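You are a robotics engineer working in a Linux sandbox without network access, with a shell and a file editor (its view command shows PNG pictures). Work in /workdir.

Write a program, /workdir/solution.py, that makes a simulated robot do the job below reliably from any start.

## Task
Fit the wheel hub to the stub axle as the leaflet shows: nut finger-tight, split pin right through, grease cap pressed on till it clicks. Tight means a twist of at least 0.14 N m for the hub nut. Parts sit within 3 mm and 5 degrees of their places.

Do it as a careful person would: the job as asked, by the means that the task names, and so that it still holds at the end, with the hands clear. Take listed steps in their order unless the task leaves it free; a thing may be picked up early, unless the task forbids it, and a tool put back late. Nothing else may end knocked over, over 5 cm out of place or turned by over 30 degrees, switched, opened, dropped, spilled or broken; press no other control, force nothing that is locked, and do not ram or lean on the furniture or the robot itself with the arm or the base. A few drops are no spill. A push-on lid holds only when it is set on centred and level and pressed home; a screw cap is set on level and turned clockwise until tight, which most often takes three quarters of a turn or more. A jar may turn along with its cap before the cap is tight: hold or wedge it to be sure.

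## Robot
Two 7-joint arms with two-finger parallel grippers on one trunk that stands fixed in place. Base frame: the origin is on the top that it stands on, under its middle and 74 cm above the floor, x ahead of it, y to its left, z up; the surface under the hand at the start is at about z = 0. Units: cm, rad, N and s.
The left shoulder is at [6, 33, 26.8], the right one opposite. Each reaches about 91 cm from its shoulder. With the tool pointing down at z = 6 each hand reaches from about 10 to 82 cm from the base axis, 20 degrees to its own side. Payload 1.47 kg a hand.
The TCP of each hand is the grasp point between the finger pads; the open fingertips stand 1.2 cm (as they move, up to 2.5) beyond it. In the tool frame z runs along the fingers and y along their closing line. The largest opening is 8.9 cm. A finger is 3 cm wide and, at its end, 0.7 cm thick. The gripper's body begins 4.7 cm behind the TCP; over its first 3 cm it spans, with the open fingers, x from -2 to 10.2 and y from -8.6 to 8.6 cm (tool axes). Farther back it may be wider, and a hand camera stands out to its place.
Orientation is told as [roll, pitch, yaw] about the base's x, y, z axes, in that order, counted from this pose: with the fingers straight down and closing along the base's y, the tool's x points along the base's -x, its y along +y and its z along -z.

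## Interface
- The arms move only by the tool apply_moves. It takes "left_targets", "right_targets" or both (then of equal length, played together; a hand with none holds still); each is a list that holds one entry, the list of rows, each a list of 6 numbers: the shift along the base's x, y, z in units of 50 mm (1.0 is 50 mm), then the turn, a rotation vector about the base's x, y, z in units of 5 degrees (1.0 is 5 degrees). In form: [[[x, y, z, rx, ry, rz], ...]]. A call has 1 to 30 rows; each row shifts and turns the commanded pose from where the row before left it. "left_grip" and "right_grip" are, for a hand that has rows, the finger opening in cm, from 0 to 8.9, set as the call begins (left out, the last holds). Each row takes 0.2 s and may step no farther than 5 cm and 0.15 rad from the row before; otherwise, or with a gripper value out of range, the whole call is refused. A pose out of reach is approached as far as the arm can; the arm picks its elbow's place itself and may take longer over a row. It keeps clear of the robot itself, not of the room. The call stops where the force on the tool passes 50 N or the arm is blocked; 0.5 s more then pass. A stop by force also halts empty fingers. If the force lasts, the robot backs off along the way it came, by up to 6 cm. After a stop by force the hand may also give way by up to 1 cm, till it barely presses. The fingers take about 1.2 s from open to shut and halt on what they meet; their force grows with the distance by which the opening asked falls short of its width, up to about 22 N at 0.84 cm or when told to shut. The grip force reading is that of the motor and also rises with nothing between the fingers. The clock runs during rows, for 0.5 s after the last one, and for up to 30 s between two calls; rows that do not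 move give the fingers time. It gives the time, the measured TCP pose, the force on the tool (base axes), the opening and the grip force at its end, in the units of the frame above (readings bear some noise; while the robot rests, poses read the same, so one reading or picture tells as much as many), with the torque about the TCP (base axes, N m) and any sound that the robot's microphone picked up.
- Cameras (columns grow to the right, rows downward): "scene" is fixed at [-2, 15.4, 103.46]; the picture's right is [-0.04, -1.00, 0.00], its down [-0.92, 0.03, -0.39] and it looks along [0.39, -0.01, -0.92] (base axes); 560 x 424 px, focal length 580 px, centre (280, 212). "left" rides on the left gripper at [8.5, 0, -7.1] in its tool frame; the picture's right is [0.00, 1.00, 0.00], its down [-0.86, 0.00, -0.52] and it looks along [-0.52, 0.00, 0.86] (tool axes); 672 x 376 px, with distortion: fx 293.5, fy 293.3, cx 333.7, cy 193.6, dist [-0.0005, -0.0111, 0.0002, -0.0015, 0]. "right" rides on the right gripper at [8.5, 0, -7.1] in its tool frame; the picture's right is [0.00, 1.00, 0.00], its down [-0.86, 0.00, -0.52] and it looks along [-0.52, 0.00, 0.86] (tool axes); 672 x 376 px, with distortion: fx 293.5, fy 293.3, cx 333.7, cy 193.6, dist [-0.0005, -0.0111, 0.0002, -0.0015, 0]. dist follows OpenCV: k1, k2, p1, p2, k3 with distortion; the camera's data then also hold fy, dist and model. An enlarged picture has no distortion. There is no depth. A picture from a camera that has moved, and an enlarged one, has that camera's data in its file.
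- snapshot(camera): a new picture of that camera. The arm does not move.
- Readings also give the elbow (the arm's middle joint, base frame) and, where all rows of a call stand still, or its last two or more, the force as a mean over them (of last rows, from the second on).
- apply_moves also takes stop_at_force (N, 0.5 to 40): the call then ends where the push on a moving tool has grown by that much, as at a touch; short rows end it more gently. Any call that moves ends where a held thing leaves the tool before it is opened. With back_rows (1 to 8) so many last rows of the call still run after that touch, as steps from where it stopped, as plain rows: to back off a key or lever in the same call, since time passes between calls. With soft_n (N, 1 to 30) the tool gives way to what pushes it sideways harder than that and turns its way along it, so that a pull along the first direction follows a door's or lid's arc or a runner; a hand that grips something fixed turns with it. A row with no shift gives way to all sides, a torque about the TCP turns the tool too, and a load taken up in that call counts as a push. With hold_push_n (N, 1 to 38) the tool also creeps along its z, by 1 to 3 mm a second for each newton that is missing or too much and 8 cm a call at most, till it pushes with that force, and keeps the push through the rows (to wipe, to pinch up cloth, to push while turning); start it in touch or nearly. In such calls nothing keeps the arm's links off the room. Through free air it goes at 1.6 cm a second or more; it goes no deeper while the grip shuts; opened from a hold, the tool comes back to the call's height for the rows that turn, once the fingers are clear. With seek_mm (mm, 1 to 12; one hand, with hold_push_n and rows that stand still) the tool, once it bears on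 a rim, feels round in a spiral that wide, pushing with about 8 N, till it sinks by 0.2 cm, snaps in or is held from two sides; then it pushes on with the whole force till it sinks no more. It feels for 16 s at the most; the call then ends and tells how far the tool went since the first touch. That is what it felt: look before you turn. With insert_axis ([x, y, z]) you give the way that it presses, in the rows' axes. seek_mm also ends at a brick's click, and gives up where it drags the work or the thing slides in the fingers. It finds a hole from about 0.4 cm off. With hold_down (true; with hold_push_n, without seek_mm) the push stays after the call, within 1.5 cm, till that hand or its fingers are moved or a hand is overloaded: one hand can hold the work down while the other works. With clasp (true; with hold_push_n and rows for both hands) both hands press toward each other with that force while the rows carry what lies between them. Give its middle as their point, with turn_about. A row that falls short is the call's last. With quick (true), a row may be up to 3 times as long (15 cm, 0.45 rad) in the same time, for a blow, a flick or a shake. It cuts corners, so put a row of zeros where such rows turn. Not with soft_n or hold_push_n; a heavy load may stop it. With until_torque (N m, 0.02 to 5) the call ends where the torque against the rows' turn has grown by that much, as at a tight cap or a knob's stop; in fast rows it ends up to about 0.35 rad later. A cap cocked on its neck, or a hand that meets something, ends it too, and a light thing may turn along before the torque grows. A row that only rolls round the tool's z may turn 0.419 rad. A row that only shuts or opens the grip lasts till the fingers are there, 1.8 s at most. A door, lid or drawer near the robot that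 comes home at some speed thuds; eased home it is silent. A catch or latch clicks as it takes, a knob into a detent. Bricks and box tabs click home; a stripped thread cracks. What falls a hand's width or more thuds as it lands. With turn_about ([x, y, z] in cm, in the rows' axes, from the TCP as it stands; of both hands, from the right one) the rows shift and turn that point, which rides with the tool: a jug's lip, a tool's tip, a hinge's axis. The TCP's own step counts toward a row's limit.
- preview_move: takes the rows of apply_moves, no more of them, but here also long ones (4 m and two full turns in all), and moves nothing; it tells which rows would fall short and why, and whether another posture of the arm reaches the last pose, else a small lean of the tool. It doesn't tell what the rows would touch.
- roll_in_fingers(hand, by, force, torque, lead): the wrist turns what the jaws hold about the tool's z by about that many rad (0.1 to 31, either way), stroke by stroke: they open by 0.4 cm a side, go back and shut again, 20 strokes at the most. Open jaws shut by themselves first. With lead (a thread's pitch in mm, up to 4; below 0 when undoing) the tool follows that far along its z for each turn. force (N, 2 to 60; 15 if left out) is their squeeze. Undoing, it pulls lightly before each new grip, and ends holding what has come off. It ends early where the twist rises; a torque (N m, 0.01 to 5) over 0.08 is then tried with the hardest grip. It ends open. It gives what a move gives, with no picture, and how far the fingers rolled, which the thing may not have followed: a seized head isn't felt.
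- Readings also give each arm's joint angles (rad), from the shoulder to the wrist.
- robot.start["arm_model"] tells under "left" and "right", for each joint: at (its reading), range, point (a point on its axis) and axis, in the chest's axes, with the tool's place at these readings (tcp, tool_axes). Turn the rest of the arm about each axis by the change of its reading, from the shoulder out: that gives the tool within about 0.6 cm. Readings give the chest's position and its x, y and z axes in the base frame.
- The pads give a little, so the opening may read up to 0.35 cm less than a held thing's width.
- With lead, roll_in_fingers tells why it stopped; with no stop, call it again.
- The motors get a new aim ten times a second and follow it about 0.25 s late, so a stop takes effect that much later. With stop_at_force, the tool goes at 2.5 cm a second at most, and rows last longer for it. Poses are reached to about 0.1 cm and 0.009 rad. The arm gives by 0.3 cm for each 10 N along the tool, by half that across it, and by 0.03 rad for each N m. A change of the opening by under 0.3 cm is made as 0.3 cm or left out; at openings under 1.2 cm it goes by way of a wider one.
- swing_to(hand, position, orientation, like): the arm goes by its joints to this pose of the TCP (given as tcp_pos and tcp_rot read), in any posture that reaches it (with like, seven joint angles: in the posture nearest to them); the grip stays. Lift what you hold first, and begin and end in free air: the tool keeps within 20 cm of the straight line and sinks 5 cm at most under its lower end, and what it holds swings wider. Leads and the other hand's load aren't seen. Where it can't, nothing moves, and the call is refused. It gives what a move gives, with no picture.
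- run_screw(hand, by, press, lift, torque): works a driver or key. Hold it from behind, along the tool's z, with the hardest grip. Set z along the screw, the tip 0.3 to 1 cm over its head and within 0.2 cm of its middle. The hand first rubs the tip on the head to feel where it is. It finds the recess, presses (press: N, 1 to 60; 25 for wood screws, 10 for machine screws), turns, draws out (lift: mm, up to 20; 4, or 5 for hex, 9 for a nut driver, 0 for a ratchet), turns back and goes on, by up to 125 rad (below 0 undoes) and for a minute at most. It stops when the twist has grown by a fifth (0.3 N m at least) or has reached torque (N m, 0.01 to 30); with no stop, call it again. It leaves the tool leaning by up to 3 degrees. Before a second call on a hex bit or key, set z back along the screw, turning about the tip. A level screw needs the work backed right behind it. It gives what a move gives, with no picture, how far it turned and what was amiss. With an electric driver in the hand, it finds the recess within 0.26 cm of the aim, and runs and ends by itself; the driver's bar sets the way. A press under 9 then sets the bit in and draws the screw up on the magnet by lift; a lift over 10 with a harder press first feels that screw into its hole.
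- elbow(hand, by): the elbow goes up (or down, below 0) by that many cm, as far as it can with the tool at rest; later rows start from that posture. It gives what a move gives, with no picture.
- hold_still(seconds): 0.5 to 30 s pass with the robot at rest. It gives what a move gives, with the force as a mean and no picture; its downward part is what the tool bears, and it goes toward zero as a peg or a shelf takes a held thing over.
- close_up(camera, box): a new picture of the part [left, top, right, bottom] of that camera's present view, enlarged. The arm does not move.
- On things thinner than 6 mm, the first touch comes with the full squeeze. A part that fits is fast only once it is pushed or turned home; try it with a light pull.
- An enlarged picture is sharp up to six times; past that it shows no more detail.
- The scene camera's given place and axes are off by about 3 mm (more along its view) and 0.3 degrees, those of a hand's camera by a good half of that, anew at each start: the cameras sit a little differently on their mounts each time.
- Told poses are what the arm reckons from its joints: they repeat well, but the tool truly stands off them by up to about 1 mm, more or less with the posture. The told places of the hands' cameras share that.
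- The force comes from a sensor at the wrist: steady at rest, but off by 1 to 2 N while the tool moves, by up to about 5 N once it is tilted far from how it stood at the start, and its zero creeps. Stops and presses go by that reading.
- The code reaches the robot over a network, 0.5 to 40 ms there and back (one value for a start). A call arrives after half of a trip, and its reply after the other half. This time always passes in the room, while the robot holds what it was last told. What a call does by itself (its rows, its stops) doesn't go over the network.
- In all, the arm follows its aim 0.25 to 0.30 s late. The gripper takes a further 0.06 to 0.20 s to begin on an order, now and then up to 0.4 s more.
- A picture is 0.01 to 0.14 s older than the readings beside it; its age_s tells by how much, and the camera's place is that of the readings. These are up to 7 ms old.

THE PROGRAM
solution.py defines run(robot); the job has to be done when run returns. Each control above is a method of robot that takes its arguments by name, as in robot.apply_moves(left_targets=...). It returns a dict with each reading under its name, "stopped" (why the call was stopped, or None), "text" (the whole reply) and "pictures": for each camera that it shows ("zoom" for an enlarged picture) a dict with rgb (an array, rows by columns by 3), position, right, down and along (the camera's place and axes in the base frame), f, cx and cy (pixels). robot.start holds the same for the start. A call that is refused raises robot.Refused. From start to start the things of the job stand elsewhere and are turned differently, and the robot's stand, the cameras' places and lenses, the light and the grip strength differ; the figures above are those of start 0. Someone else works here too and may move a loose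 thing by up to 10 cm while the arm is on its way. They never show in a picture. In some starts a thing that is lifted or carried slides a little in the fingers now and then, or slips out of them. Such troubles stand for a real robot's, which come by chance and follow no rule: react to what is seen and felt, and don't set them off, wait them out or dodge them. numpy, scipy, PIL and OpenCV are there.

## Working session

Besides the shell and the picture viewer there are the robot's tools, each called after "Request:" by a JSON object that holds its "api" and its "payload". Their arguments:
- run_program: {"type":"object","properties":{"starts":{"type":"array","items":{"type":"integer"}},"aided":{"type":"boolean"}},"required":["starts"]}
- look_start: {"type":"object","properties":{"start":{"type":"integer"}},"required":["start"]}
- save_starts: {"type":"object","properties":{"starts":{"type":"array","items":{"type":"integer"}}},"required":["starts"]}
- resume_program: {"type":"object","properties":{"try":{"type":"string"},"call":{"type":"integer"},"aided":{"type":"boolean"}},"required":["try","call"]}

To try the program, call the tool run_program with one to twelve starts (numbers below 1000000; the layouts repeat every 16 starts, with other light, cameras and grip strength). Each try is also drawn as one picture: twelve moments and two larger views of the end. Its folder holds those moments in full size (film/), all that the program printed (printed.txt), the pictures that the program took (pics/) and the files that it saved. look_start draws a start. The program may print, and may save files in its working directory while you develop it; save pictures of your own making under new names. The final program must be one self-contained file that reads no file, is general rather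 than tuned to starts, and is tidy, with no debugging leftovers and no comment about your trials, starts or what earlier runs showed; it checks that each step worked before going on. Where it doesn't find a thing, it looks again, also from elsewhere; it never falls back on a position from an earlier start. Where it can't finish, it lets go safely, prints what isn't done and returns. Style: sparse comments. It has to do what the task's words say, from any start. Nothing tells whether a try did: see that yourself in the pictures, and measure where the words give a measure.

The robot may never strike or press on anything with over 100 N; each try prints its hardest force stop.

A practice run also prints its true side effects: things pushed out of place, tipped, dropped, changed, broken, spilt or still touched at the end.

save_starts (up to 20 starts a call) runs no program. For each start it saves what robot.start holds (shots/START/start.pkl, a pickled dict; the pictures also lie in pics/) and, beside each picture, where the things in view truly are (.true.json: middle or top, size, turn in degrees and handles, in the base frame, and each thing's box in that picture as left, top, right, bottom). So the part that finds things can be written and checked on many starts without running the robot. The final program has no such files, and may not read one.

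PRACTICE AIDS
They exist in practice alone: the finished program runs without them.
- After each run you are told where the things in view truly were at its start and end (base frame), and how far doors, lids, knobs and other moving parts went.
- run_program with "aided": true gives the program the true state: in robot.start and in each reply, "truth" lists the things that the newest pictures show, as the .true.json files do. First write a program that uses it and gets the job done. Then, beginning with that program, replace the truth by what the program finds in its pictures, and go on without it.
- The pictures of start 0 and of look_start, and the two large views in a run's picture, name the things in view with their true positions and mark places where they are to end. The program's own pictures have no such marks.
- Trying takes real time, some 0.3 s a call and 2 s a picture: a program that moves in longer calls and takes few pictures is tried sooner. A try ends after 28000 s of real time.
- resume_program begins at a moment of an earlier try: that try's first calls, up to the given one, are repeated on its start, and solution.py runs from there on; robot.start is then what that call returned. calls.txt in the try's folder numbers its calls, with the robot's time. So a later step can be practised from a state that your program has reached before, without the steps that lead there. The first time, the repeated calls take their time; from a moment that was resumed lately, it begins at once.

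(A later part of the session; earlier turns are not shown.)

```bash
cd /workdir && ls && cat mk.sh && wc -l src/*.py && cat src/i_job.py
```

```text
dev
mk.sh
pics
runs
shots
solution.py
src
src_bak1
src_bak2
src_bak3
src_bak4
src_bak5
src_bak6
start0
tmp
#!/bin/bash
cd /workdir
python3 - "$@" <<'P'
import sys,glob,ast
parts=[open(f).read().strip('\n') for f in sorted(glob.glob('src/*.py'))]
s='\n\n\n'.join(parts)+'\n'+''.join(open(f).read() for f in sys.argv[1:])
ast.parse(s); open('solution.py','w').write(s)
P
    87 src/a_geom.py
   227 src/b_view.py
   217 src/c_parts.py
   114 src/d_find.py
   103 src/d_stray.py
   108 src/e_room.py
   230 src/f_arm.py
   217 src/g_bench.py
   317 src/h_job.py
   306 src/h_stray.py
   326 src/i_job.py
  2252 total


# ---------------------------------------------------------------- the job

NUT_SEAT, THREAD_LEAD, TIGHT = 10.7, 0.15, 0.27
HUB_TOP, JOURNAL_TOP, PLATE_TOP = HUB.seat + HUB.height, 8.3, 4.18
PIN_PAST_MIDDLE = 0.12


def fit_on_axle(view, kind, axle, seat):
    """The part where it fits best on the axle, at its seat or caught higher up."""
    shaft = None if kind is CAP else column(axle, 0.8, AXLE_TOP)
    rims = circles(kind.rims, bearing(view.place - axle))

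    def attempt(foot, tilt, spread):
        axes = turned(tilt)
        if kind.marks:
            axes = max((axes @ turned(UP * yaw) for yaw in np.arange(0, kind.period, 0.02)),
                       key=lambda turn: search(view, kind.marks, [foot], 0.05, turn)[0])
        return refine(view, kind, foot, axes, np.eye(3), spread + [0.1 * bool(kind.marks)], hidden_by=shaft)

    starts = []
    for tilt, towards in [(0, 0), *product((0.14, 0.27, 0.4), np.arange(12) * PI / 6)]:
        span, play = (AXLE_TOP - seat - 0.3) / 2, (0.75 if kind is SEAL else 0.15) * bool(tilt)
        feet = lattice(axle + (AXLE_TOP - span) * UP, (span, play), 0.075, UP, heading(towards))
        scores = search(view, rims, feet, 0.06, turned(tilt * heading(towards + PI / 2)))
        starts.append((scores.max(), feet[scores.argmax()], tilt * heading(towards + PI / 2)))
    starts.sort(key=lambda start: -start[0])
    caught = best(attempt(foot, tilt, [0.08, 0.08, 0.2, 0.1, 0.1]) for _, foot, tilt in starts[:6])
    seated = attempt(place_rims(view, kind.rims, axle + seat * UP, 0), 0 * UP, [0.1, 0.1, 0.05, 0.005, 0.005])
    quality, foot, axes = caught if caught[0] > max(seated[0] + 0.18, 0.56) else seated
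    return Thing(kind, foot, bearing(axes[:, 0]), quality, np.cross(UP, axes[:, 2]))


def fit_in_hole(view, axle, yaw):
    """The split pin where it fits best in the axle's hole, pointing about that way."""
    eyes = lattice(axle + PIN.seat * UP - 2.1 * heading(yaw), (1.0, 0.3), 0.04, heading(yaw), heading(yaw + PI / 2))
    fits = []
    for roll in (0, 0.26, -0.26):
        rolled = turned([roll, 0, 0])
        eye = eyes[search(view, circles(PIN.rims), eyes, 0.04, turned(UP * yaw) @ rolled).argmax()]
        for axes in (turned(UP * yaw), turned(UP * bearing(axle - eye))):
            fits.append(refine(view, PIN, eye, axes @ rolled, axes, [0.15, 0.1, 0.02, 0.05, 0.02, 0.05],
                               hidden_by=column(axle, 1.0, AXLE_TOP)))
    quality, eye, axes = best(fits)
    return Thing(PIN, eye, bearing(axes[:, 0]), quality)


class Job(Rescue):
    def __init__(self, robot):
        super().__init__(robot)
        self.nut, self.clicks_before_cap = None, None

    def square_yaws(self, kind):
        """The yaws at which the part is in its place and the fingers pass between the hub's studs."""
        step = kind.period or (PI / 2 if HUB not in self.to_fit else PI / 12)
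        return self.hole + np.arange(0, 2 * PI - 0.1, step)

    def easiest(self, position, yaws):
        """The upright tool's axes at the yaw that suits the arm best there."""
        return min(map(tool_axes, yaws), key=lambda axes: self.awkwardness(position, axes)
                   + 0.2 * np.linalg.norm(turn_between(self.arm.aim_axes, axes)))

    def lowest(self, grasp, axes):
        """How low the tool can go on the axle before its palm or its fingertips land."""
        ground = AXLE_TOP if grasp.by_wall else HUB_TOP if grasp.kind in (SMALL, WASHER) else 0
        tips = (hand_points([grasp.width]) @ axes[2]).min()
        return self.arm.axle[2] + max(AXLE_TOP - PALM, ground + 0.08 - tips)

    def lower(self, hold, yaw):
        """Threads the part down the axle as far as it and the hand can go; where it catches, lines it up anew."""
        arm, kind = self.arm, hold.kind
        over = arm.axle + (AXLE_TOP + 0.8) * UP
        end = HUB_TOP + 0.05 if kind is RING else kind.seat - 0.3
        for attempt in range(7):
            aside = 0.1 * (attempt > 1) * heading(1.26 * attempt)
            position, axes = hold.tool_pose(arm.axle + aside + end * UP, yaw)
            position[2] = max(position[2], self.lowest(hold.grasp, axes))
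            arm.move(at_height(position, arm.aim[2]))
            for force in (4, 7):
                arm.move(position, step=0.3, stop_at_force=force)
                if arm.position[2] < position[2] + 0.5:
                    return
            arm.move(at_height(arm.aim, hold.tool_pose(over, yaw)[0][2]), step=0.5, stop_at_force=12)
            hold = self.line_up(hold, over, yaw)
        raise Trouble(f"the {kind.name} does not go down the axle")

    def look_at_axle(self, height, half, from_aside=False):
        """A close picture of the axle at that height, from over it with the hand open."""
        arm = self.arm
        position = arm.axle + LOOK_HEIGHT * UP
        yaws = yaw_and_lean(arm.aim_axes)[0] + np.array([PI, -PI]) / 2 if from_aside else self.square_yaws(HUB)
        if from_aside or np.linalg.norm(arm.position - position) > 2 or flat(arm.axes[:, 2]) > 0.45:
            self.travel(position, self.easiest(position, yaws), 6.0)
        elif arm.opening < 4:
            arm.grip(6.0)
        return arm.close_up(arm.axle + height * UP, half)

    def on_axle(self, kind, seat):
        """The part as it shows on the axle (None if it does not), and whether it sits at that height."""
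        height, half = (seat + kind.height + AXLE_TOP) / 2, max(kind.radius + 1, (AXLE_TOP - seat) / 2)
        for from_aside, least in ((False, 0.42), (True, 0.48)):
            view = self.look_at_axle(height, half, from_aside)
            axle = self.arm.axle if kind is CAP else axle_in(view, self.arm.axle)
            thing = fit_on_axle(view, kind, axle, seat)
            if thing.quality > least:
                square = kind not in (HUB, LOCK) or abs(wrap(thing.yaw - self.hole, kind.period)) < 0.08
                return thing, square and not self.caught(thing, seat) and flat(thing.foot - axle) < 0.25
        return None, False

    def caught(self, thing, seat):
        return abs(thing.foot[2] - self.arm.axle[2] - seat) > 0.25 or flat(thing.up) > 0.08

    def press_down(self, thing):
        """Sets a cocked part level with a light push of both fingertips, astride the axle."""
        arm, kind = self.arm, thing.kind
        floor = max(kind.seat + kind.height - 0.2, {LARGE: JOURNAL_TOP + 0.15, SMALL: HUB_TOP + 0.1}.get(kind, 0))
        end = arm.axle + max(floor + tip_reach(kind.astride), AXLE_TOP - PALM) * UP
        yaws = bearing(thing.up) + np.array([PI, -PI]) / 2
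        if kind is RING or flat(thing.up) < 0.04:
            yaws = sorted(self.square_yaws(kind), key=lambda yaw: abs(wrap(yaw - yaws[0], PI)))[:2]
        self.travel(at_height(end, LOOK_HEIGHT), self.easiest(end, yaws), kind.astride)
        top = thing.foot[2] + kind.height + kind.radius * flat(thing.up)
        arm.move(at_height(end, max(end[2], top + tip_reach(kind.astride) + 0.5)), step=0.5, stop_at_force=4)
        arm.move(end, step=0.15, stop_at_force=8)
        arm.move(at_height(end, LOOK_HEIGHT), step=1.5)

    def push(self, point, way, run_up):
        """Pushes sideways with the edge of the shut fingertips, until that has come to the point."""
        arm = self.arm
        end = point - FINGER_HALF_WIDTH * way + tip_reach(0) * UP
        start = end - run_up * way
        self.travel(at_height(start, LOOK_HEIGHT), self.easiest(start, bearing(way) + np.array([0, PI])), 0)
        if arm.move(start, step=0.4, stop_at_force=3) and arm.trim():
            arm.move(end, step=0.1, stop_at_force=4)
            arm.move(start, step=0.5)
        arm.move(at_height(arm.aim, LOOK_HEIGHT), step=1.5)

    def nudge(self, seal):
        """Pushes the seal's low side in, where it lies askew on its seat and out of reach of a grip."""
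        out = unit(at_height(seal.up if flat(seal.up) > 0.04 else seal.foot - self.arm.axle, 0))
        self.push(self.arm.axle + (SEAL.radius - 0.1) * out + (PLATE_TOP + 0.15) * UP, -out, 1.0)

    def seat_on_axle(self, kind):
        """As on_axle, after helping the part down where it has caught."""
        thing, sits = self.on_axle(kind, kind.seat)
        for _ in range(3):
            if thing is None or not self.caught(thing, kind.seat):
                break
            (self.nudge if kind is SEAL and thing.foot[2] < 6 else self.press_down)(thing)
            thing, sits = self.on_axle(kind, kind.seat)
        return thing, sits

    def retake(self, thing):
        """Takes hold of a part that hangs on the axle, across the way that it leans."""
        arm, kind = self.arm, thing.kind
        ways = [Grasp(kind, arm, yaw - self.hole * bool(kind.marks)) for yaw in self.square_yaws(kind)]
        grasp = min(ways, key=lambda way: self.awkwardness(*way.pose(thing)) + 30 * abs(way.pose(thing)[1][:, 1] @ thing.up))
        position, axes = grasp.pose(thing)
        position[2] = max(position[2] - 0.4 * grasp.on_ground, self.lowest(grasp, axes))
        self.travel(at_height(position, LOOK_HEIGHT), axes, grasp.opening)
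        arm.move(position, step=0.4, stop_at_force=3)
        return self.take_hold(thing, grasp)

    def left_at_axle(self, kind, tried):
        """Whether the last attempt ended at the axle without the part in the hand."""
        return tried and kind not in self.loose and flat(self.arm.position - self.axle) < 12

    def slide_on(self, kind, tried):
        """Threads the part on to the axle, from the bench or from where it has caught, and checks that it sits."""
        thing, sits = self.seat_on_axle(kind) if self.left_at_axle(kind, tried) else (None, False)
        if not sits:
            hold = self.retake(thing) if thing else self.take(kind, tried)
            over = self.arm.axle + (AXLE_TOP + 0.8) * UP
            hold, yaw = self.bring(hold, lambda _: over, dict.fromkeys(self.square_yaws(kind), 0))
            self.lower(hold, yaw)
            self.let_go(hold)
            thing, sits = self.seat_on_axle(kind)
        if not sits:
            raise Trouble(f"the {kind.name} does not sit in its place")
        return thing

    def tighten(self, nut):
        """Runs the nut down stroke by stroke, then turns it on until the twist is well over what is asked."""
        arm = self.arm
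        position, points = arm.axle + (NUT_SEAT + 0.35 + tip_reach(NUT.width)) * UP, hand_points([3.5])
        outward = arm.outward_yaw(arm.axle)
        rolls = np.linspace(-WRIST_RANGE, WRIST_RANGE, 30)
        clear = [arm.clearance(position, tool_axes(outward - roll), points, self.room) > 0 for roll in rolls]
        runs, _ = ndimage.label(clear)
        first, last = rolls[runs == np.bincount(runs, clear).argmax()][[0, -1]] + [0.1, -0.1]
        roll = first + (outward - nut.yaw - first) % NUT.period
        self.travel(position + 3 * UP, tool_axes(outward - roll), 3.5)
        if not arm.move(position, step=0.4, stop_at_force=4):
            raise Trouble("the fingers do not get round the hub nut")
        total, full = 0.0, 2 * PI * (NUT.seat - NUT_SEAT) / THREAD_LEAD
        while total < 1.6 * full:
            arm.grip(0)
            if not arm.holding():
                raise Trouble("the fingers missed the hub nut")
            slack, stroke = arm.reading("moment")[2], last - roll
            free = arm.roll(-stroke, 0.4 if total + stroke < 0.85 * full else 0.15,
                            -THREAD_LEAD * stroke / (2 * PI), until_torque=0.12)
            tight = not free and self.nip_up(slack)
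            now = roll + stroke + wrap(outward - yaw_and_lean(arm.axes)[0] - roll - stroke)
            total += max(now - roll, 0.5)
            arm.grip(3.5)
            if tight:
                arm.move(at_height(arm.aim, LOOK_HEIGHT), step=1.5)
                return
            roll = first + (now - first) % NUT.period
            arm.roll(now - roll, rise=position[2] - arm.aim[2])
            if not arm.at(position, tool_axes(outward - roll), 0.1):
                arm.move(position, tool_axes(outward - roll))
        raise Trouble("the hub nut does not come tight")

    def nip_up(self, slack):
        arm = self.arm
        for _ in range(12):
            arm.play([[0, 0, 0, 0, 0, -0.05]] + [np.zeros(6)] * 2)
            twist = arm.reading("moment")[2] - slack
            if twist > TIGHT or twist < 0.06:
                break
        return twist > 0.18

    def fit_nut(self, tried):
        self.nut = self.nut or self.slide_on(NUT, tried)
        self.tighten(self.nut)
        self.nut, sits = self.on_axle(NUT, NUT_SEAT)
        if not sits:
            raise Trouble("the hub nut is not down on its washer")
        return self.nut

    def insert_pin(self, hold):
        arm, axle = self.arm, self.arm.axle

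        def eye(yaw, past, height=HOLE_HEIGHT):
            return axle + (past - EYE_TO_MIDDLE) * heading(yaw) + (height - PIN.height / 2) * UP

        hold, yaw = self.bring(hold, lambda yaw: eye(yaw, -4.0, HOLE_HEIGHT + 1.2), {self.hole: 0, self.hole + PI: 5})
        aside = heading(yaw + PI / 2)
        axle = axle_in(arm.close_up(axle + AXLE_TOP * UP, 2), axle)
        for up, left in ((0, 0), (0.15, 0), (-0.15, 0), (0, 0.13), (0, -0.13), (0.3, 0), (-0.28, 0)):
            miss = up * UP + left * aside
            arm.move(*hold.tool_pose(eye(yaw, -3.5) + miss, yaw), step=0.5)
            if arm.move(*hold.tool_pose(eye(yaw, -1.0) + miss, yaw), step=0.15, stop_at_force=4):
                break
        else:
            arm.move(*hold.tool_pose(eye(yaw, -4.0), yaw), step=0.5)
            raise Trouble("the split pin does not go into its hole")
        arm.move(*hold.tool_pose(eye(yaw, PIN_PAST_MIDDLE) + miss, yaw), step=0.12, stop_at_force=4)
        arm.shift(-0.13 * UP)
        self.let_go(hold)

    def pin_in_hole(self):
        """The pin as it shows in its hole (None if it does not), and how much farther it has to go."""
        view = self.look_at_axle(HOLE_HEIGHT, 3.2)
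        axle = axle_in(view, self.arm.axle)
        pin = max((fit_in_hole(view, axle, self.hole + turn) for turn in (0, PI)), key=lambda pin: pin.quality)
        return pin if pin.quality > 0.25 else None, PIN_PAST_MIDDLE - (pin.middle - axle) @ heading(pin.yaw)

    def fit_pin(self, tried):
        pin, short = self.pin_in_hole() if self.left_at_axle(PIN, tried) else (None, 0)
        if pin is None:
            self.insert_pin(self.take(PIN, tried))
            pin, short = self.pin_in_hole()
        for within in (0.11, 0.14, 0.17):
            if pin and abs(short) > within:
                way = np.sign(short) * heading(pin.yaw)
                self.push(pin.middle + (abs(short) - pin.radius) * way - 0.3 * UP, way, abs(short) + 0.6)
                pin, short = self.pin_in_hole()
        if pin is None or abs(short) > 0.2:
            raise Trouble("the split pin is not right through its hole")
        return pin

    def fit_cap(self, tried):
        if not tried:
            self.clicks_before_cap = sum(arm.clicks for arm in self.arms)
        cap = self.slide_on(CAP, tried)
        arm = self.arm
        over = arm.axle + (CAP.seat + CAP.height + tip_reach(0) + 0.4) * UP
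        arm.move(at_height(over, arm.aim[2]), tool_axes(yaw_and_lean(arm.aim_axes)[0]))
        arm.grip(0)
        arm.move(over)
        for force in (20, 30, 38):
            arm.play([np.zeros(6)] * 10, hold_push_n=force)
            clicked = sum(arm.clicks for arm in self.arms) > self.clicks_before_cap
            if clicked:
                break
        arm.move(at_height(arm.aim, LOOK_HEIGHT), step=1.5)
        if not clicked:
            raise Trouble("the grease cap did not click home")
        return cap

    def fit(self, kind):
        special = {NUT: self.fit_nut, PIN: self.fit_pin, CAP: self.fit_cap}
        tried, lost = [], 0
        for attempts_left in reversed(range(10)):
            try:
                thing = special[kind](tried) if kind in special else self.slide_on(kind, tried)
                break
            except (Trouble, self.arm.robot.Refused) as trouble:
                self.put_back()
                lost += isinstance(trouble, Lost)
                if not attempts_left or lost > 1:
                    raise
                if isinstance(trouble, Lost):
                    self.look_at_axle(AXLE_TOP, 5)
        self.stack += solids_of(thing)
        self.fitted.append(thing)
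        self.to_fit.remove(kind)


def run(robot):
    job = Job(robot)
    try:
        job.find_fixtures()
        job.find_parts()
        for kind in ORDER:
            job.fit(kind)
    except (Trouble, robot.Refused) as trouble:
        print(f"Stopped: {trouble}. Not fitted: {', '.join(kind.name for kind in job.to_fit)}.")
    try:
        job.park()
    except (Trouble, robot.Refused) as trouble:
        print(f"The hand is not drawn back all the way: {trouble}.")
```

```bash
cd /workdir && cat src/h_job.py
```

```text
# ---------------------------------------------------------------- taking and holding

FINGER_HALF_WIDTH, PALM, HOVER, LOOK_HEIGHT = 1.5, 4.4, 7.0, 19.0


@dataclass
class Grasp:
    """A way to take a part; turn counts from the part's yaw where that matters, shift goes towards the camera."""
    kind: Kind
    arm: Arm
    turn: float
    lean: float = 0.0
    shift: float = 0.0
    by_wall = False

    @property
    def width(self):
        return self.kind.squeeze or self.kind.width

    @property
    def opening(self):
        return self.kind.width + (1.2 if self.kind.radius < 2.6 or self.kind is HUB else 1.5)

    @property
    def on_ground(self):
        return self.kind.tips[0] == 0 and not self.by_wall

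    def yaw(self, thing):
        return self.turn + (thing.yaw if self.kind.marks else 0)

    def slant(self):
        """How much higher than their lowest corner the fingertips cross the part."""
        return (FINGER_HALF_WIDTH + self.shift * np.sign(self.lean)) * abs(np.sin(self.lean))

    def pose(self, thing):
        axes = tool_axes(self.yaw(thing), self.lean)
        crossing = thing.foot + (self.kind.tips[0] + self.slant()) * UP
        return crossing + axes @ [self.shift, 0, -tip_reach(self.width)], axes

    def resembles(self, other):
        return self.arm is other.arm and self.lean == other.lean and abs(wrap(self.turn - other.turn)) < 0.6


class WallGrasp(Grasp):
    """For a bearing with its small end up, whose cone slips out of a grip across it: one finger's corner goes into the bore.

    Here shift, 1 or -1, tells on which side the wall is taken."""
    by_wall, width, opening = True, 0.78, 1.9

    def pose(self, thing):
        out, way = self.shift * heading(self.turn + PI / 2), np.sign(self.lean)
        axes = turned(0.14 * np.cross(out, UP)) @ tool_axes(self.turn, self.lean)
        bore = 1.345 if self.kind is LARGE else 0.9
        corner = thing.centre + bore * out - 0.26 * way * heading(self.turn) + (self.kind.height / 2 - 0.62) * UP
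        return corner - axes @ [way * FINGER_HALF_WIDTH, -self.shift * self.width / 2, tip_reach(self.width)], axes


def grasps(arm, kind):
    """The ways to take such a part, each with what speaks against it."""
    if kind is PIN:
        ways = [(turn, lean * way, 1.25 * way) for turn, way in ((0, 1), (PI, -1)) for lean in (0, -0.15, -0.3)]
    else:
        turns = np.arange(0, 2 * PI, PI / 2 if kind is HUB else PI / 36)
        shifts = (0,) if kind is HUB else (0, 0.4, 0.8, -0.4, -0.8)
        ways = product(turns, (0, 0.1, 0.2, 0.3, 0.4, -0.12), shifts)
    for way in ways:
        grasp = Grasp(kind, arm, *way)
        if kind.tips[0] + grasp.slant() <= kind.tips[1]:
            askew = abs(wrap(grasp.turn, PI / 3)) if kind is NUT else 0.1 * grasp.turn if kind is PIN else 0
            yield 8 * abs(grasp.lean) + (kind is not PIN) * abs(grasp.shift) + 6 * askew + 6 * (kind is LARGE), grasp
    if kind is LARGE:
        for way in product(np.arange(0, 2 * PI, PI / 18), (-0.65, 0.65), (1, -1)):
            yield 2.0 * (way[1] > 0), WallGrasp(kind, arm, *way)


@dataclass
class Hold:
    """How a part sits in the hand: its foot and its axes in the tool's frame."""
    grasp: Grasp
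    offset: np.ndarray
    axes: np.ndarray

    @property
    def kind(self):
        return self.grasp.kind

    def foot(self, arm):
        return arm.position + arm.axes @ self.offset

    def tool_pose(self, foot, yaw):
        """Where the tool has to be for the part to stand upright there."""
        axes = turned(UP * yaw) @ self.axes.T
        return foot - axes @ self.offset, axes

    def points(self):
        return self.offset + self.kind.hull @ self.axes.T


def refine(view, kind, foot, axes, frame, spread, shape=np.eye(3), hidden_by=None):
    """Fits the part's pose; spread bounds its shifts and tilts along the frame's axes and its turn about its own."""
    outline = kind.outline(view, foot, axes)
    outline = Outline(outline.points @ shape, outline.tangents @ shape)
    if hidden_by:
        outline = outline.pick(~hidden_by.hides(view.place, foot + outline.points @ axes.T))

    def pose(v):
        return foot + frame @ v[:3], turned(frame[:, :2] @ v[3:5]) @ axes @ turned(UP * v[5])

    fitted = pose(fit([(view, outline)], pose, np.maximum(spread, 1e-4)))
    return sharpness(view, outline, *fitted), *fitted


def best(fits):
    return max(fits, key=lambda entry: entry[0])


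def measure_hold(arm, view, hold):
    """The hold as the picture shows it now, or None where the part does not show between the fingers."""
    kind, foot, axes = hold.kind, hold.foot(arm), arm.axes @ hold.axes
    ahead, across, down = arm.axes.T
    squash = arm.opening / kind.width if kind.squeeze else 1
    shape = hold.axes.T @ np.diag([1, squash, 1]) @ hold.axes
    rims = kind.outline(view, foot, axes) if kind is PIN else circles(kind.rims, bearing((view.place - foot) @ axes))
    rims = Outline(rims.points @ shape, rims.tangents @ shape)

    def attempt(along, sink, pitch, tilt):
        pitched, found = turned(across * pitch) @ axes, foot
        for span, step in ((along, 0.1), (0.1, 0.03)):
            feet = lattice(found, (span, min(span, sink)), step, ahead, down)
            tops = (feet + kind.height * pitched[:, 2] - arm.position) @ arm.axes
            on_pads = abs(tops[:, 0]) < FINGER_HALF_WIDTH + 0.3 + 0.3 * kind.height
            on_pads &= tops[:, 2] < tip_reach(arm.opening) + 0.1
            found = feet[np.where(on_pads, search(view, rims, feet, 0.6 * step, pitched), -1).argmax()]
        if kind.marks:
            turns = np.linspace(-0.2, 0.2, 21) if kind in (PIN, HUB) else np.arange(-0.5, 0.5, 0.03) * kind.period
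            pitched = max((pitched @ turned(UP * turn) for turn in turns),
                          key=lambda turn: search(view, kind.marks, [found], 0.04, turn)[0])
        spread = [along, 0.06, max(sink, 0.02), 0, tilt, 0.1 * bool(kind.marks)]
        return refine(view, kind, found, pitched, arm.axes, spread, shape)

    if hold.grasp.by_wall:
        feet = [place_rims(view, kind.rims, foot - sag * UP, 0.6) for sag in (0, 0.2)]
        spread = [0.2, 0.2, 0.08, 0.04, 0.04, 0]
        quality, foot, axes = best(refine(view, kind, foot, axes, np.eye(3), spread) for foot in feet)
    else:
        as_taken = attempt(1.2 if kind is PIN else 0.2, 0, 0, 0.005)
        slid = best(attempt(1.2, 1.0, pitch, 0.1) for pitch in (0, 0.15, -0.15, 0.35, -0.35))
        quality, foot, axes = slid if slid[0] > as_taken[0] + 0.12 else as_taken
    return Hold(hold.grasp, arm.axes.T @ (foot - arm.position), arm.axes.T @ axes) if quality > 0.3 else None


class Handling(Bench):
    """Taking parts up, carrying them and putting them down."""

    def __init__(self, robot):
        super().__init__(robot)
        self.way_back, self.last_seen = None, None

    def plan_grasp(self, thing, tried):
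        """The best way to take the thing with either arm, if there is room for one."""
        kind, ways = thing.kind, []
        for arm in self.arms:
            outward = arm.outward_yaw(thing.foot)
            for cost, grasp in grasps(arm, kind):
                roll = abs(wrap(outward - grasp.yaw(thing)))
                cost += 0.15 * roll + sum(3 * grasp.resembles(other) + 0.7 * (other.arm is arm) for other in tried)
                ways.append((cost + (0 if arm is self.arm else 4 if arm.axle is not None else 5), grasp))
        solids = {arm: self.obstacles(arm, thing) for arm in self.arms}
        if self.arm.position[2] < 50:
            solids[self.other(self.arm)][-1] = column(self.arm.home, 11.0, 110, 57)
        least, chosen = np.inf, None
        for cost, grasp in sorted(ways, key=lambda way: way[0]):
            if cost >= least:
                break
            arm, (position, axes) = grasp.arm, grasp.pose(thing)
            hover = position - HOVER * axes[:, 2]
            if not (arm.can_take(position, axes) and arm.can_take(hover, axes)):
                continue
            cost += arm.strain(position, axes)
            points, crowding = hand_points([grasp.opening, grasp.width]), 0
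            cost += np.clip(-3 * clearance(position + points @ axes.T, MAST_FITTINGS), 0, 6)
            for place in (position, (position + hover) / 2, hover, hover + 4 * UP, hover + 8 * UP):
                gap = arm.clearance(place, axes, points, solids[arm])
                crowding = max(crowding, np.interp(gap, [-0.6, 0, 0.3, 0.8, 2], [30, 8, 3, 0.8, 0], left=np.inf))
                if cost + crowding >= least:
                    break
            else:
                least, chosen = cost + crowding, grasp
        return chosen

    def approach(self, kind, tried):
        """Brings the open hand over the part and looks at it closely; gives the part and the grasp."""
        for _ in range(4):
            thing = self.loose[kind]
            grasp = self.plan_grasp(thing, tried)
            if grasp is None:
                break
            tried.append(grasp)
            self.use(grasp.arm)
            position, axes = grasp.pose(thing)
            self.travel(position - HOVER * axes[:, 2], axes, grasp.opening)
            view = self.arm.close_up(thing.middle + kind.height * 0.6 * UP, max(thing.radius, 2) + 1.3)
            seen = recognise(view, kind, thing.foot, 1.4, 0.02 if kind is PIN else 0.15)
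            if seen.quality < 0.35:
                break
            if kind.marks:
                seen.yaw = thing.yaw + wrap(seen.yaw - thing.yaw, kind.period)
            self.loose[kind] = seen
            if flat(seen.foot - thing.foot) < 0.6 and abs(seen.yaw - thing.yaw) < 0.2:
                return seen, grasp
            tried.pop()
        self.last_seen = self.loose.pop(kind).middle
        raise Trouble(f"the {kind.name} cannot be taken where it was seen")

    def pick(self, kind, tried):
        """Takes the part off the bench; low parts are taken with the fingertips felt down to the ground."""
        thing, grasp = self.approach(kind, tried)
        arm = self.arm
        position, axes = grasp.pose(thing)
        down, draw_in = axes[:, 2], tip_reach(grasp.width) - tip_reach(grasp.opening)
        if not arm.move(position - (HOVER - 1) * down, axes):
            raise Trouble(f"the hand could not get at the {kind.name}")
        feel = (draw_in + 0.45) * grasp.on_ground
        through = (arm.move(position - 0.8 * down, step=0.5, stop_at_force=5) and arm.trim()
                   and arm.move(position + feel * down, step=0.12, stop_at_force=2.5))
        short = (position - arm.position) @ down + draw_in * grasp.on_ground
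        self.last_seen = None
        del self.loose[kind]
        if not through and (not arm.stopped or short > (0.35 if feel else 0.2)):
            arm.shift(-HOVER * down)
            raise Trouble(f"the hand could not get at the {kind.name}")
        if not through:
            arm.shift(-max(draw_in + 0.04, 0) * down * (kind is not PIN))
            thing.foot[2] += short * abs(down[2]) * grasp.on_ground
        elif feel:
            arm.move(position)
        hold = self.take_hold(thing, grasp)
        self.way_back = arm.aim, arm.aim_axes, grasp.opening
        if kind.squeeze:
            with suppress(Dropped):  # squashed rubber settles in the fingers as it comes off the bench
                arm.shift(-0.4 * down)
        if not (arm.holding() and arm.shift(-HOVER * down, step=1.5)):
            raise Trouble(f"the {kind.name} could not be lifted")
        return hold

    def take_hold(self, thing, grasp):
        arm, kind = self.arm, thing.kind
        with suppress(Dropped):
            arm.grip(kind.squeeze)
        if not arm.holding() or not -min(0.8, grasp.width / 2) < arm.opening - grasp.width < 0.5:
            arm.grip(grasp.opening)
            arm.shift(-HOVER * arm.aim_axes[:, 2])
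            raise Trouble(f"the fingers missed the {kind.name}")
        offset = arm.axes.T @ (thing.foot - arm.position) * [1, grasp.by_wall, 1]
        axes = turned(thing.tilt) @ turned(UP * (thing.yaw if kind.marks else grasp.yaw(thing)))
        hold = Hold(grasp, offset, arm.axes.T @ axes)
        self.load = hold.points()
        return hold

    def put_back(self):
        """Sets down what the hand holds, where it came from if that can be reached, and lets go."""
        arm = self.arm
        with suppress(Dropped):
            arm.play([np.zeros(6)] * 6)
            if arm.holding():
                opening = arm.opening + 1.2
                if self.way_back:
                    position, axes, opening = self.way_back
                    try:
                        self.travel(position - HOVER * axes[:, 2], axes)
                    except HeldUp:
                        position = at_height(arm.aim, 2.5)
                    arm.move(position, step=0.3, stop_at_force=3)
                arm.grip(opening)
                arm.shift(-HOVER * arm.aim_axes[:, 2])
        self.way_back, self.load = None, np.zeros((0, 3))

    def check_hold(self, hold):
        arm, kind = self.arm, hold.kind
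        if arm.holding():
            centre = hold.foot(arm) + arm.axes @ hold.axes @ [EYE_TO_MIDDLE * (kind is PIN), 0, kind.height * 0.6]
            hold = measure_hold(arm, arm.close_up(centre, max(kind.radius, 2.0) + 0.8), hold)
            if hold:
                return hold
        raise Trouble(f"the {kind.name} is not in the hand as it should be")

    def line_up(self, hold, foot, yaw):
        """Measures the part in the hand and sets it upright there, until no more than a small move is left."""
        for _ in range(3):
            hold = self.check_hold(hold)
            position, axes = hold.tool_pose(foot, yaw)
            close = self.arm.at(position, axes, 0.4)
            self.arm.move(position, axes, step=0.5)
            if close:
                break
        self.arm.trim()
        return hold

    def awkwardness(self, position, axes):
        """What speaks against that pose of the hand near the axle."""
        arm = self.arm
        gap = arm.clearance(at_height(position, 11), axes, hand_points([6.0]), self.room)
        roll = abs(arm.posture(position, axes)[0][6])
        return 0.3 * roll + arm.strain(position, axes) + max(0, 2 - gap) + 50 * (not arm.can_take(position, axes))

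    def bring(self, hold, place, yaws):
        """Brings the part to place(yaw) at the best of the yaws and measures it there; gives the hold and the yaw."""
        yaw = min(yaws, key=lambda yaw: yaws[yaw] + self.awkwardness(*hold.tool_pose(place(yaw), yaw)))
        self.travel(*hold.tool_pose(place(yaw), yaw))
        return self.line_up(hold, place(yaw), yaw), yaw

    def let_go(self, hold):
        self.arm.grip(min(hold.grasp.opening, hold.kind.width + 0.9))
        self.way_back, self.load = None, np.zeros((0, 3))
        self.arm.move(at_height(self.arm.aim, LOOK_HEIGHT), step=1.5)
```

```bash
cd /workdir && cat src/h_stray.py
```

```text
# ---------------------------------------------------------------- parts that have got away

RIB_PAIR, RIB_PAIR_WIDTH, SHOVE = 3.25, 2.9, 5.5


@dataclass
class Reach:
    """A pose of the tool at a part that lies askew, where the fingers either shut on it or begin a stroke that shoves it."""
    position: np.ndarray
    axes: np.ndarray
    width: float = 0.0
    opening: float = 0.0
    stroke: tuple = (0.0, 0.0, 0.0)
    arm: Arm = None

    def resembles(self, other):
        turn = np.linalg.norm(turn_between(self.axes, other.axes))
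        return np.linalg.norm(self.position - other.position) < 1.2 and turn < 0.4


def height_of_tips(reach):
    return (reach.position[2] + hand_points([reach.width]) @ reach.axes[2]).min()


def snatches(thing):
    """The ways to take the thing as it lies, with the closing line level, each with what speaks against it."""
    kind = thing.kind
    waist, leans = thing.foot + thing.axes @ at_height(kind.centre, kind.waist), (0, 0.3, -0.3, 0.6, -0.6)
    if kind in (LARGE, SMALL) and flat(thing.up) < 0.25 and waist[2] < thing.centre[2]:
        for way in product(np.arange(0, 2 * PI, PI / 12), (-0.65, 0.65), (1, -1)):
            yield 6 * (kind is SMALL), Reach(*WallGrasp(kind, None, *way).pose(thing), WallGrasp.width, WallGrasp.opening)
        waist, leans = waist + 0.17 * UP, leans[:3 * (kind is SMALL)]
    width = 2 * np.interp(kind.waist, *np.transpose(kind.profile)[::-1])
    length = thing.axes[:, 0 if kind is PIN else 2]
    shifts = (0, 1.0, -1.0, 2.0, -2.0)[:5 if kind is PIN else 3]
    for turn, lean, shift, depth in product(np.arange(0, 2 * PI, PI / 12), leans, shifts, (0.7, 0.4, 0.15)):
        axes, askew = tool_axes(bearing(length) + turn, lean), abs(np.sin(turn)) * flat(length)
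        if askew < 0.27:
            position = waist + axes @ [shift, 0, depth - tip_reach(width)]
            yield 8 * askew + 0.7 * abs(shift) + 0.4 / depth + abs(lean), Reach(position, axes, width, width + 1.3)


def shoves(thing, way):
    """The ways to push the thing that way with the shut fingertips, each with what speaks against it."""
    body, fingers = convex(thing.hull), hand_points([0])[len(HAND_BODY):]
    heights = [height for height in (0.08, 0.55, 1.45) if height < thing.hull[:, 2].max() - 0.15]
    endwise = 3 * abs(way @ thing.axes[:, 0]) * (thing.kind is PIN)
    for quarter, lean, height, aside in product(range(4), (0, 0.5, -0.5), heights, (0, 0.6, -0.6)):
        axes = tool_axes(bearing(way) + quarter * PI / 2, lean)
        points = fingers @ axes.T
        tips = points[points[:, 2] < points[:, 2].min() + 0.1].mean(0)
        far_back = at_height(thing.centre + aside * np.cross(UP, way) - 15 * way, height) - tips
        run = min(body.entries(far_back + points - rise * axes[:, 2], way, 0.4).min() for rise in (0, 1.5))
        if run < 15:
            cost = 2 * abs(lean) + 2 * abs(aside) + 2 * abs(height - 0.55) + (quarter % 2 == 0) + endwise
            yield cost, Reach(far_back + run * way, axes, stroke=SHOVE * way)


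def ways_down(thing, snatch):
    """The tool's axes in which the snatched thing can be set down, best first: upright, or else on its side."""
    kind, (yaw, lean) = thing.kind, yaw_and_lean(snatch.axes)
    hand = np.vstack([hand_points([snatch.width]), HAND_BODY * [1.15, 1, 1]])
    load = (thing.hull - snatch.position) @ snatch.axes
    ways = []
    for end in np.arange(-1.2, 0.8, 0.1):
        turn = turned(heading(yaw + PI / 2) * (lean - end))
        axes, upright = turn @ snatch.axes, (turn @ thing.up)[2]
        tilt = np.arccos(np.clip(upright if kind.underside else abs(upright), -1, 1))
        fall = (load @ axes[2]).min() - (hand @ axes[2]).min()
        if fall < 0.5:
            cost = 2 * tilt if tilt < 0.8 else 3 + 6 * abs(tilt - kind.on_side) + 25 * max(0, tilt - kind.on_side - 0.45)
            ways.append((cost + 3 * max(fall, 0) + 0.5 * abs(end), axes))
    return sorted(ways, key=lambda way: way[0])


def crowding(gap):
    return np.interp(gap, [-0.7, -0.3, 0, 0.4, 1.5], [25, 10, 3, 0.8, 0], left=np.inf)


class Rescue(Handling):
    """Finding a part again, and standing it upright on the bench."""

    def take(self, kind, tried):
        if kind not in self.loose:
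            self.recover(kind)
        hold = self.pick(kind, tried)
        if kind is SEAL and hold.grasp.lean and sum(grasp.lean != 0 for grasp in tried) < 3:
            # once round the axle the rubber springs back, and a slanted grip would lose it
            self.last_seen = self.carry_to_open([self.arm.aim_axes])
            return self.take(kind, tried)
        return hold

    def recover(self, kind):
        near, self.last_seen = self.arm.position if self.last_seen is None else self.last_seen, None
        tried, before, in_vain = [], None, 0
        for _ in range(8):
            thing, view = self.track_down(kind, near, wary=in_vain > 2)
            standing, near = recognise(view, kind, thing.foot if kind is PIN else thing.centre, 0.6), thing.centre
            level = abs(thing.axes[2, 0]) < 0.14 and flat(thing.up) < 0.6 if kind is PIN else thing.up[2] > 0.985
            if level and standing.quality > 0.38 and np.linalg.norm(standing.centre - thing.centre) < 0.5:
                if self.plan_grasp(standing, []):
                    self.loose[kind] = standing
                    return
            in_vain += before is not None and abs(flat(thing.up) - flat(before.up)) < 0.2
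            before = thing
            remedy = self.remedy(thing, tried, in_vain)
            try:
                near = remedy()
            except Trouble:
                self.put_back()
        raise Lost(f"the {kind.name} could not be stood upright")

    def remedy(self, thing, tried, in_vain):
        """A step that brings the thing nearer to standing in the open, and gives the place where it should be then."""
        if clearance(thing.centre[None] - 0.6 * UP, self.rest) < 0 and in_vain % 3 == 2 * (thing.kind is not PIN):
            return partial(self.tip_rest, thing)
        snatch = self.plan_snatch(thing, tried)
        awkward = thing.kind is PIN or clearance(thing.hull, self.obstacles(self.arm)) < 4
        shove = (snatch is None or awkward and in_vain % 2) and self.plan_shove(thing, tried)
        if not (snatch or shove):
            raise Lost(f"there is no room to take the {thing.kind.name}")
        tried.append(shove or snatch)
        return partial(self.shove if shove else self.turn_up, thing, tried[-1])

    def suspects(self, near):
        """Places where a stray may lie, each with its span and the heights of what would bear it."""
        seen = []
        for count, _ in enumerate(self.tour(near)):
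            for place, size in sorted(self.odd_patches([]), key=lambda patch: flat(patch[0] - near)):
                if all(flat(place - other) + size > span + 1 for other, span in seen):
                    seen.append((place, size))
                    yield place, size + 0.5, (0.3,)
            if count == 1:
                for place in sorted((self.axle + 4.5 * heading(self.hole + k * PI / 2) + 6 * UP for k in range(4)),
                                    key=lambda place: flat(place - near)):
                    yield place, 4.5, (1.5, 5.0, 8.7)

    def track_down(self, kind, near, wary):
        """The part in its pose, and a view of it. Unless wary, a faint likeness will do where something plainly lies."""
        known, sights = (self.stack, self.loose_solids() + self.room[:-1] + [arm.column for arm in self.arms]), []
        for place, span, grounds in self.suspects(near):
            views = self.views_of(place, span + kind.radius)
            thing = fit_stray(views, kind, place, span, grounds, *known) if views[1:] else Thing(kind, place)
            if thing.quality > 0.25 and flat(thing.centre - self.axle) > 1:
                if thing.quality > 0.43 or not wary and np.linalg.norm(thing.centre - place) < 2:
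                    return thing, views[0]
                sights.append((thing, views[0]))
        if not sights:
            raise Lost(f"the {kind.name} was not found")
        return max(sights, key=lambda sight: sight[0].quality)

    def views_of(self, place, half):
        """Close pictures of the place from up to three sides."""
        arm, solids, points = self.arm, self.obstacles(self.arm), hand_points([WIDE_OPEN])
        spots, poses = place + circles([(1.2, 0, 0), (0.5, 2.5, 0)], count=6).points, []
        for roll, height in product(np.linspace(-2.6, 2.6, 14), (19, 25, 32)):
            yaw = arm.outward_yaw(place) - roll
            position, axes = at_height(place - 0.15 * (height - place[2]) * heading(yaw), height), tool_axes(yaw)
            camera = position + axes @ arm.mount[0]
            if arm.can_take(position, axes) and arm.clearance(position, axes, points, solids) > 1:
                hidden = np.any([solid.hides(camera, spots) for solid in solids], axis=0).mean()
                poses.append((0.04 * height + 4 * hidden, yaw, position, axes))
        chosen, views = [], []
        for _ in range(min(3, len(poses))):
            chosen.append(min(poses, key=lambda pose: pose[0] + sum(np.cos(pose[1] - other[1]) for other in chosen)))
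        for _, _, position, axes in chosen:
            with suppress(HeldUp):
                self.travel(position, axes, WIDE_OPEN)
                views.append(arm.close_up(place, half))
        return views

    def choose(self, ways, tried):
        """The best of the reaches for either arm, if there is room for one."""
        ways = [(cost + 4 * sum(reach.resembles(other) for other in tried), reach) for cost, reach in ways]
        least, chosen = np.inf, None
        for arm in (self.arm, self.other(self.arm)):
            solids = self.obstacles(arm)
            for cost, reach in sorted(ways, key=lambda way: way[0]):
                cost += 8 * (arm is not self.arm)
                places = reach.position + np.vstack([np.outer([0, 1.5, 4, HOVER], -reach.axes[:, 2]), reach.stroke])
                if cost < least and all(arm.can_take(place, reach.axes) for place in places[[0, 3, 4]]):
                    points = hand_points([reach.opening, reach.width])
                    cost += arm.strain(reach.position, reach.axes)
                    cost += crowding(min(arm.clearance(place, reach.axes, points, solids) for place in places))
                    if cost < least:
                        least, chosen = cost, replace(reach, arm=arm)
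        return chosen

    def plan_snatch(self, thing, tried):
        ways = [(cost + down, snatch) for cost, snatch in snatches(thing) if height_of_tips(snatch) > -0.12
                for down, _ in ways_down(thing, snatch)[:1]]
        return self.choose(ways, tried)

    def plan_shove(self, thing, tried):
        solids, ways = self.obstacles(self.arm) + MAST_FITTINGS + [self.arm.column], []
        for way in map(heading, np.arange(0, 2 * PI, PI / 12)):
            room = [clearance(thing.hull + run * way, solids) for run in np.linspace(0, SHOVE, 6)]
            on_bench = min(flat(spot - thing.centre - SHOVE * way) for spot in self.bare_spots)
            if min(room) > min(room[0], 0) - 0.1 and room[-1] > min(room[0] + 1, 3) and on_bench < 10:
                ways += [(cost + 1.5 * max(0, 5 - room[-1]) + 0.2 * on_bench, shove) for cost, shove in shoves(thing, way)]
        return self.choose(ways, tried)

    def shove(self, thing, reach):
        arm, down = reach.arm, reach.axes[:, 2]
        self.use(arm)
        self.travel(reach.position - HOVER * down, reach.axes, 0)
        arm.move(reach.position, step=0.2, stop_at_force=3)
        if (reach.position - arm.position) @ down < 0.5:
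            arm.shift(0.05 * UP * bool(arm.stopped))
            arm.shift(reach.stroke, step=0.3, stop_at_force=6)
            arm.shift(-0.1 * reach.stroke)
        arm.shift(-HOVER * down, step=1.0)
        return thing.centre + reach.stroke

    def free_place(self, axes, centre):
        """The tool's pose, tilted like the axes, that suits best for setting down a load with that centre."""
        arm, points = self.arm, hand_points([6.0])
        solids = self.obstacles(arm) + MAST_FITTINGS
        spots = [(0.03 * flat(spot - arm.aim) + 0.8 * max(0, 9 - clearance(spot[None], solids + [arm.column])), spot)
                 for spot in self.bare_spots]
        least, chosen = 8, None
        for cost, spot in sorted(spots, key=lambda entry: entry[0]):
            for spin in np.arange(0, 2 * PI, PI / 6) * (cost < least):
                spun = turned(UP * spin) @ axes
                position, yaw = at_height(spot - spun @ centre, 3.5), yaw_and_lean(spun)[0]
                poses = [(position, spun), (position + HOVER * UP, spun), (position - HOVER * spun[:, 2], spun)]
                poses += [(spot + 2 * UP - 2 * again[:, 2], again) for again in (tool_axes(yaw), tool_axes(yaw, 0.6))]
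                if cost < least and all(arm.can_take(*pose) for pose in poses):
                    total = cost + max(arm.strain(*pose) + crowding(arm.clearance(*pose, points, solids) - 1)
                                       for pose in poses)
                    if total < least:
                        least, chosen = total, (position, spun)
        return chosen

    def seize(self, snatch, squeeze):
        """Feels down to the pose, shuts the fingers there and lifts."""
        arm, down = self.arm, snatch.axes[:, 2]
        draw_in = tip_reach(snatch.width) - tip_reach(snatch.opening) + 0.1
        self.travel(snatch.position - HOVER * down, snatch.axes, snatch.opening)
        arm.move(snatch.position + draw_in * down, step=0.2, stop_at_force=3)
        if (snatch.position - arm.position) @ down > 0.5:
            arm.move(snatch.position - HOVER * down)
            raise Trouble("the fingers did not get round the part")
        arm.shift(-draw_in * down)
        arm.grip(squeeze)
        self.way_back = arm.aim, arm.aim_axes, snatch.opening

    def set_down(self, position, opening):
        arm = self.arm
        arm.move(position - 0.4 * UP, step=0.2, stop_at_force=2.5)
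        arm.play([np.zeros(6)] * 3, opening)
        self.way_back, self.load = None, np.zeros((0, 3))
        arm.shift(-HOVER * arm.aim_axes[:, 2], step=1.0)

    def carry_to_open(self, attitudes):
        """Sets the load down at a free place, with the tool in the first of the attitudes that there is room for."""
        centre, (*origin, opening) = self.load.mean(0), self.way_back
        position, axes = next(filter(None, (self.free_place(axes, centre) for axes in attitudes)), origin)
        position = at_height(position, -(np.vstack([self.load, hand_points([self.arm.opening])]) @ axes[2]).min())
        self.travel(position + HOVER * UP, axes)
        self.set_down(position, opening)
        return position + axes @ centre

    def turn_up(self, thing, snatch):
        """Takes the thing to a free place and sets it down as nearly upright as the wrist allows."""
        self.use(snatch.arm)
        self.seize(snatch, thing.kind.squeeze)
        self.load = (thing.hull - snatch.position) @ snatch.axes
        if not (self.arm.holding() and self.arm.shift(-HOVER * snatch.axes[:, 2], step=1.0, stop_at_force=10)):
            raise Trouble(f"the {thing.kind.name} could not be lifted")
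        return self.carry_to_open(axes for _, axes in ways_down(thing, snatch))

    def tip_rest(self, thing):
        """Takes the parts rest by two of its ribs, lets the thing slide off on to the bench, and sets the rest back."""
        arm, points = self.arm, hand_points([RIB_PAIR_WIDTH + 1.6])
        solids = self.room + self.stack + self.loose_solids(under=RIB_TOP / 2)
        middle, along = self.rest_pose
        side = -np.sign((thing.centre - middle) @ along)

        def poses(middle, yaw, lean):
            position = middle + side * RIB_PAIR * along + (0.85 + tip_reach(RIB_PAIR_WIDTH)) * UP
            slide, tipped = -np.sign(lean) * heading(yaw), tool_axes(yaw, lean)
            edge = at_height(position + 2.2 * slide, 0)
            above = edge + 0.3 * UP + tipped @ tool_axes(yaw).T @ (position - edge)
            return [(position, tool_axes(yaw)), (position + 2 * UP + 8 * slide, tool_axes(yaw)), (above + 8 * slide, tipped),
                    (above, tipped), (position + 2 * UP, tool_axes(yaw))]

        def cost(way):
            ahead = middle - np.sign(way[1]) * np.outer([5, 8, 11], heading(way[0]))
            room = clearance(np.vstack([ahead + k * along for k in (-4, 0, 4)]), solids)
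            return max(50 * (not arm.can_take(*pose)) + arm.strain(*pose) + crowding(arm.clearance(*pose, points, solids))
                       for pose in poses(middle, *way)) + 3 * max(0, 3 - room) - abs(way[1])

        way = min(product(bearing(along) + np.array([PI, -PI]) / 2, (-0.9, -0.7, 0.65)), key=cost)
        position, axes = poses(middle, *way)[0]
        self.travel(position + 12 * UP, axes, WIDE_OPEN)
        self.note_rest(arm.close_up(middle, 5.5))
        (position, axes), *tipping = poses(self.rest_pose[0], *way)
        self.seize(Reach(position, axes, RIB_PAIR_WIDTH, RIB_PAIR_WIDTH + 1.6), 0)
        arm.shift(2 * UP, step=0.5)
        for pose in tipping:
            arm.move(*pose, step=0.7)
        self.set_down(position + 0.3 * UP, RIB_PAIR_WIDTH + 1.6)
        return tipping[2][0]
```

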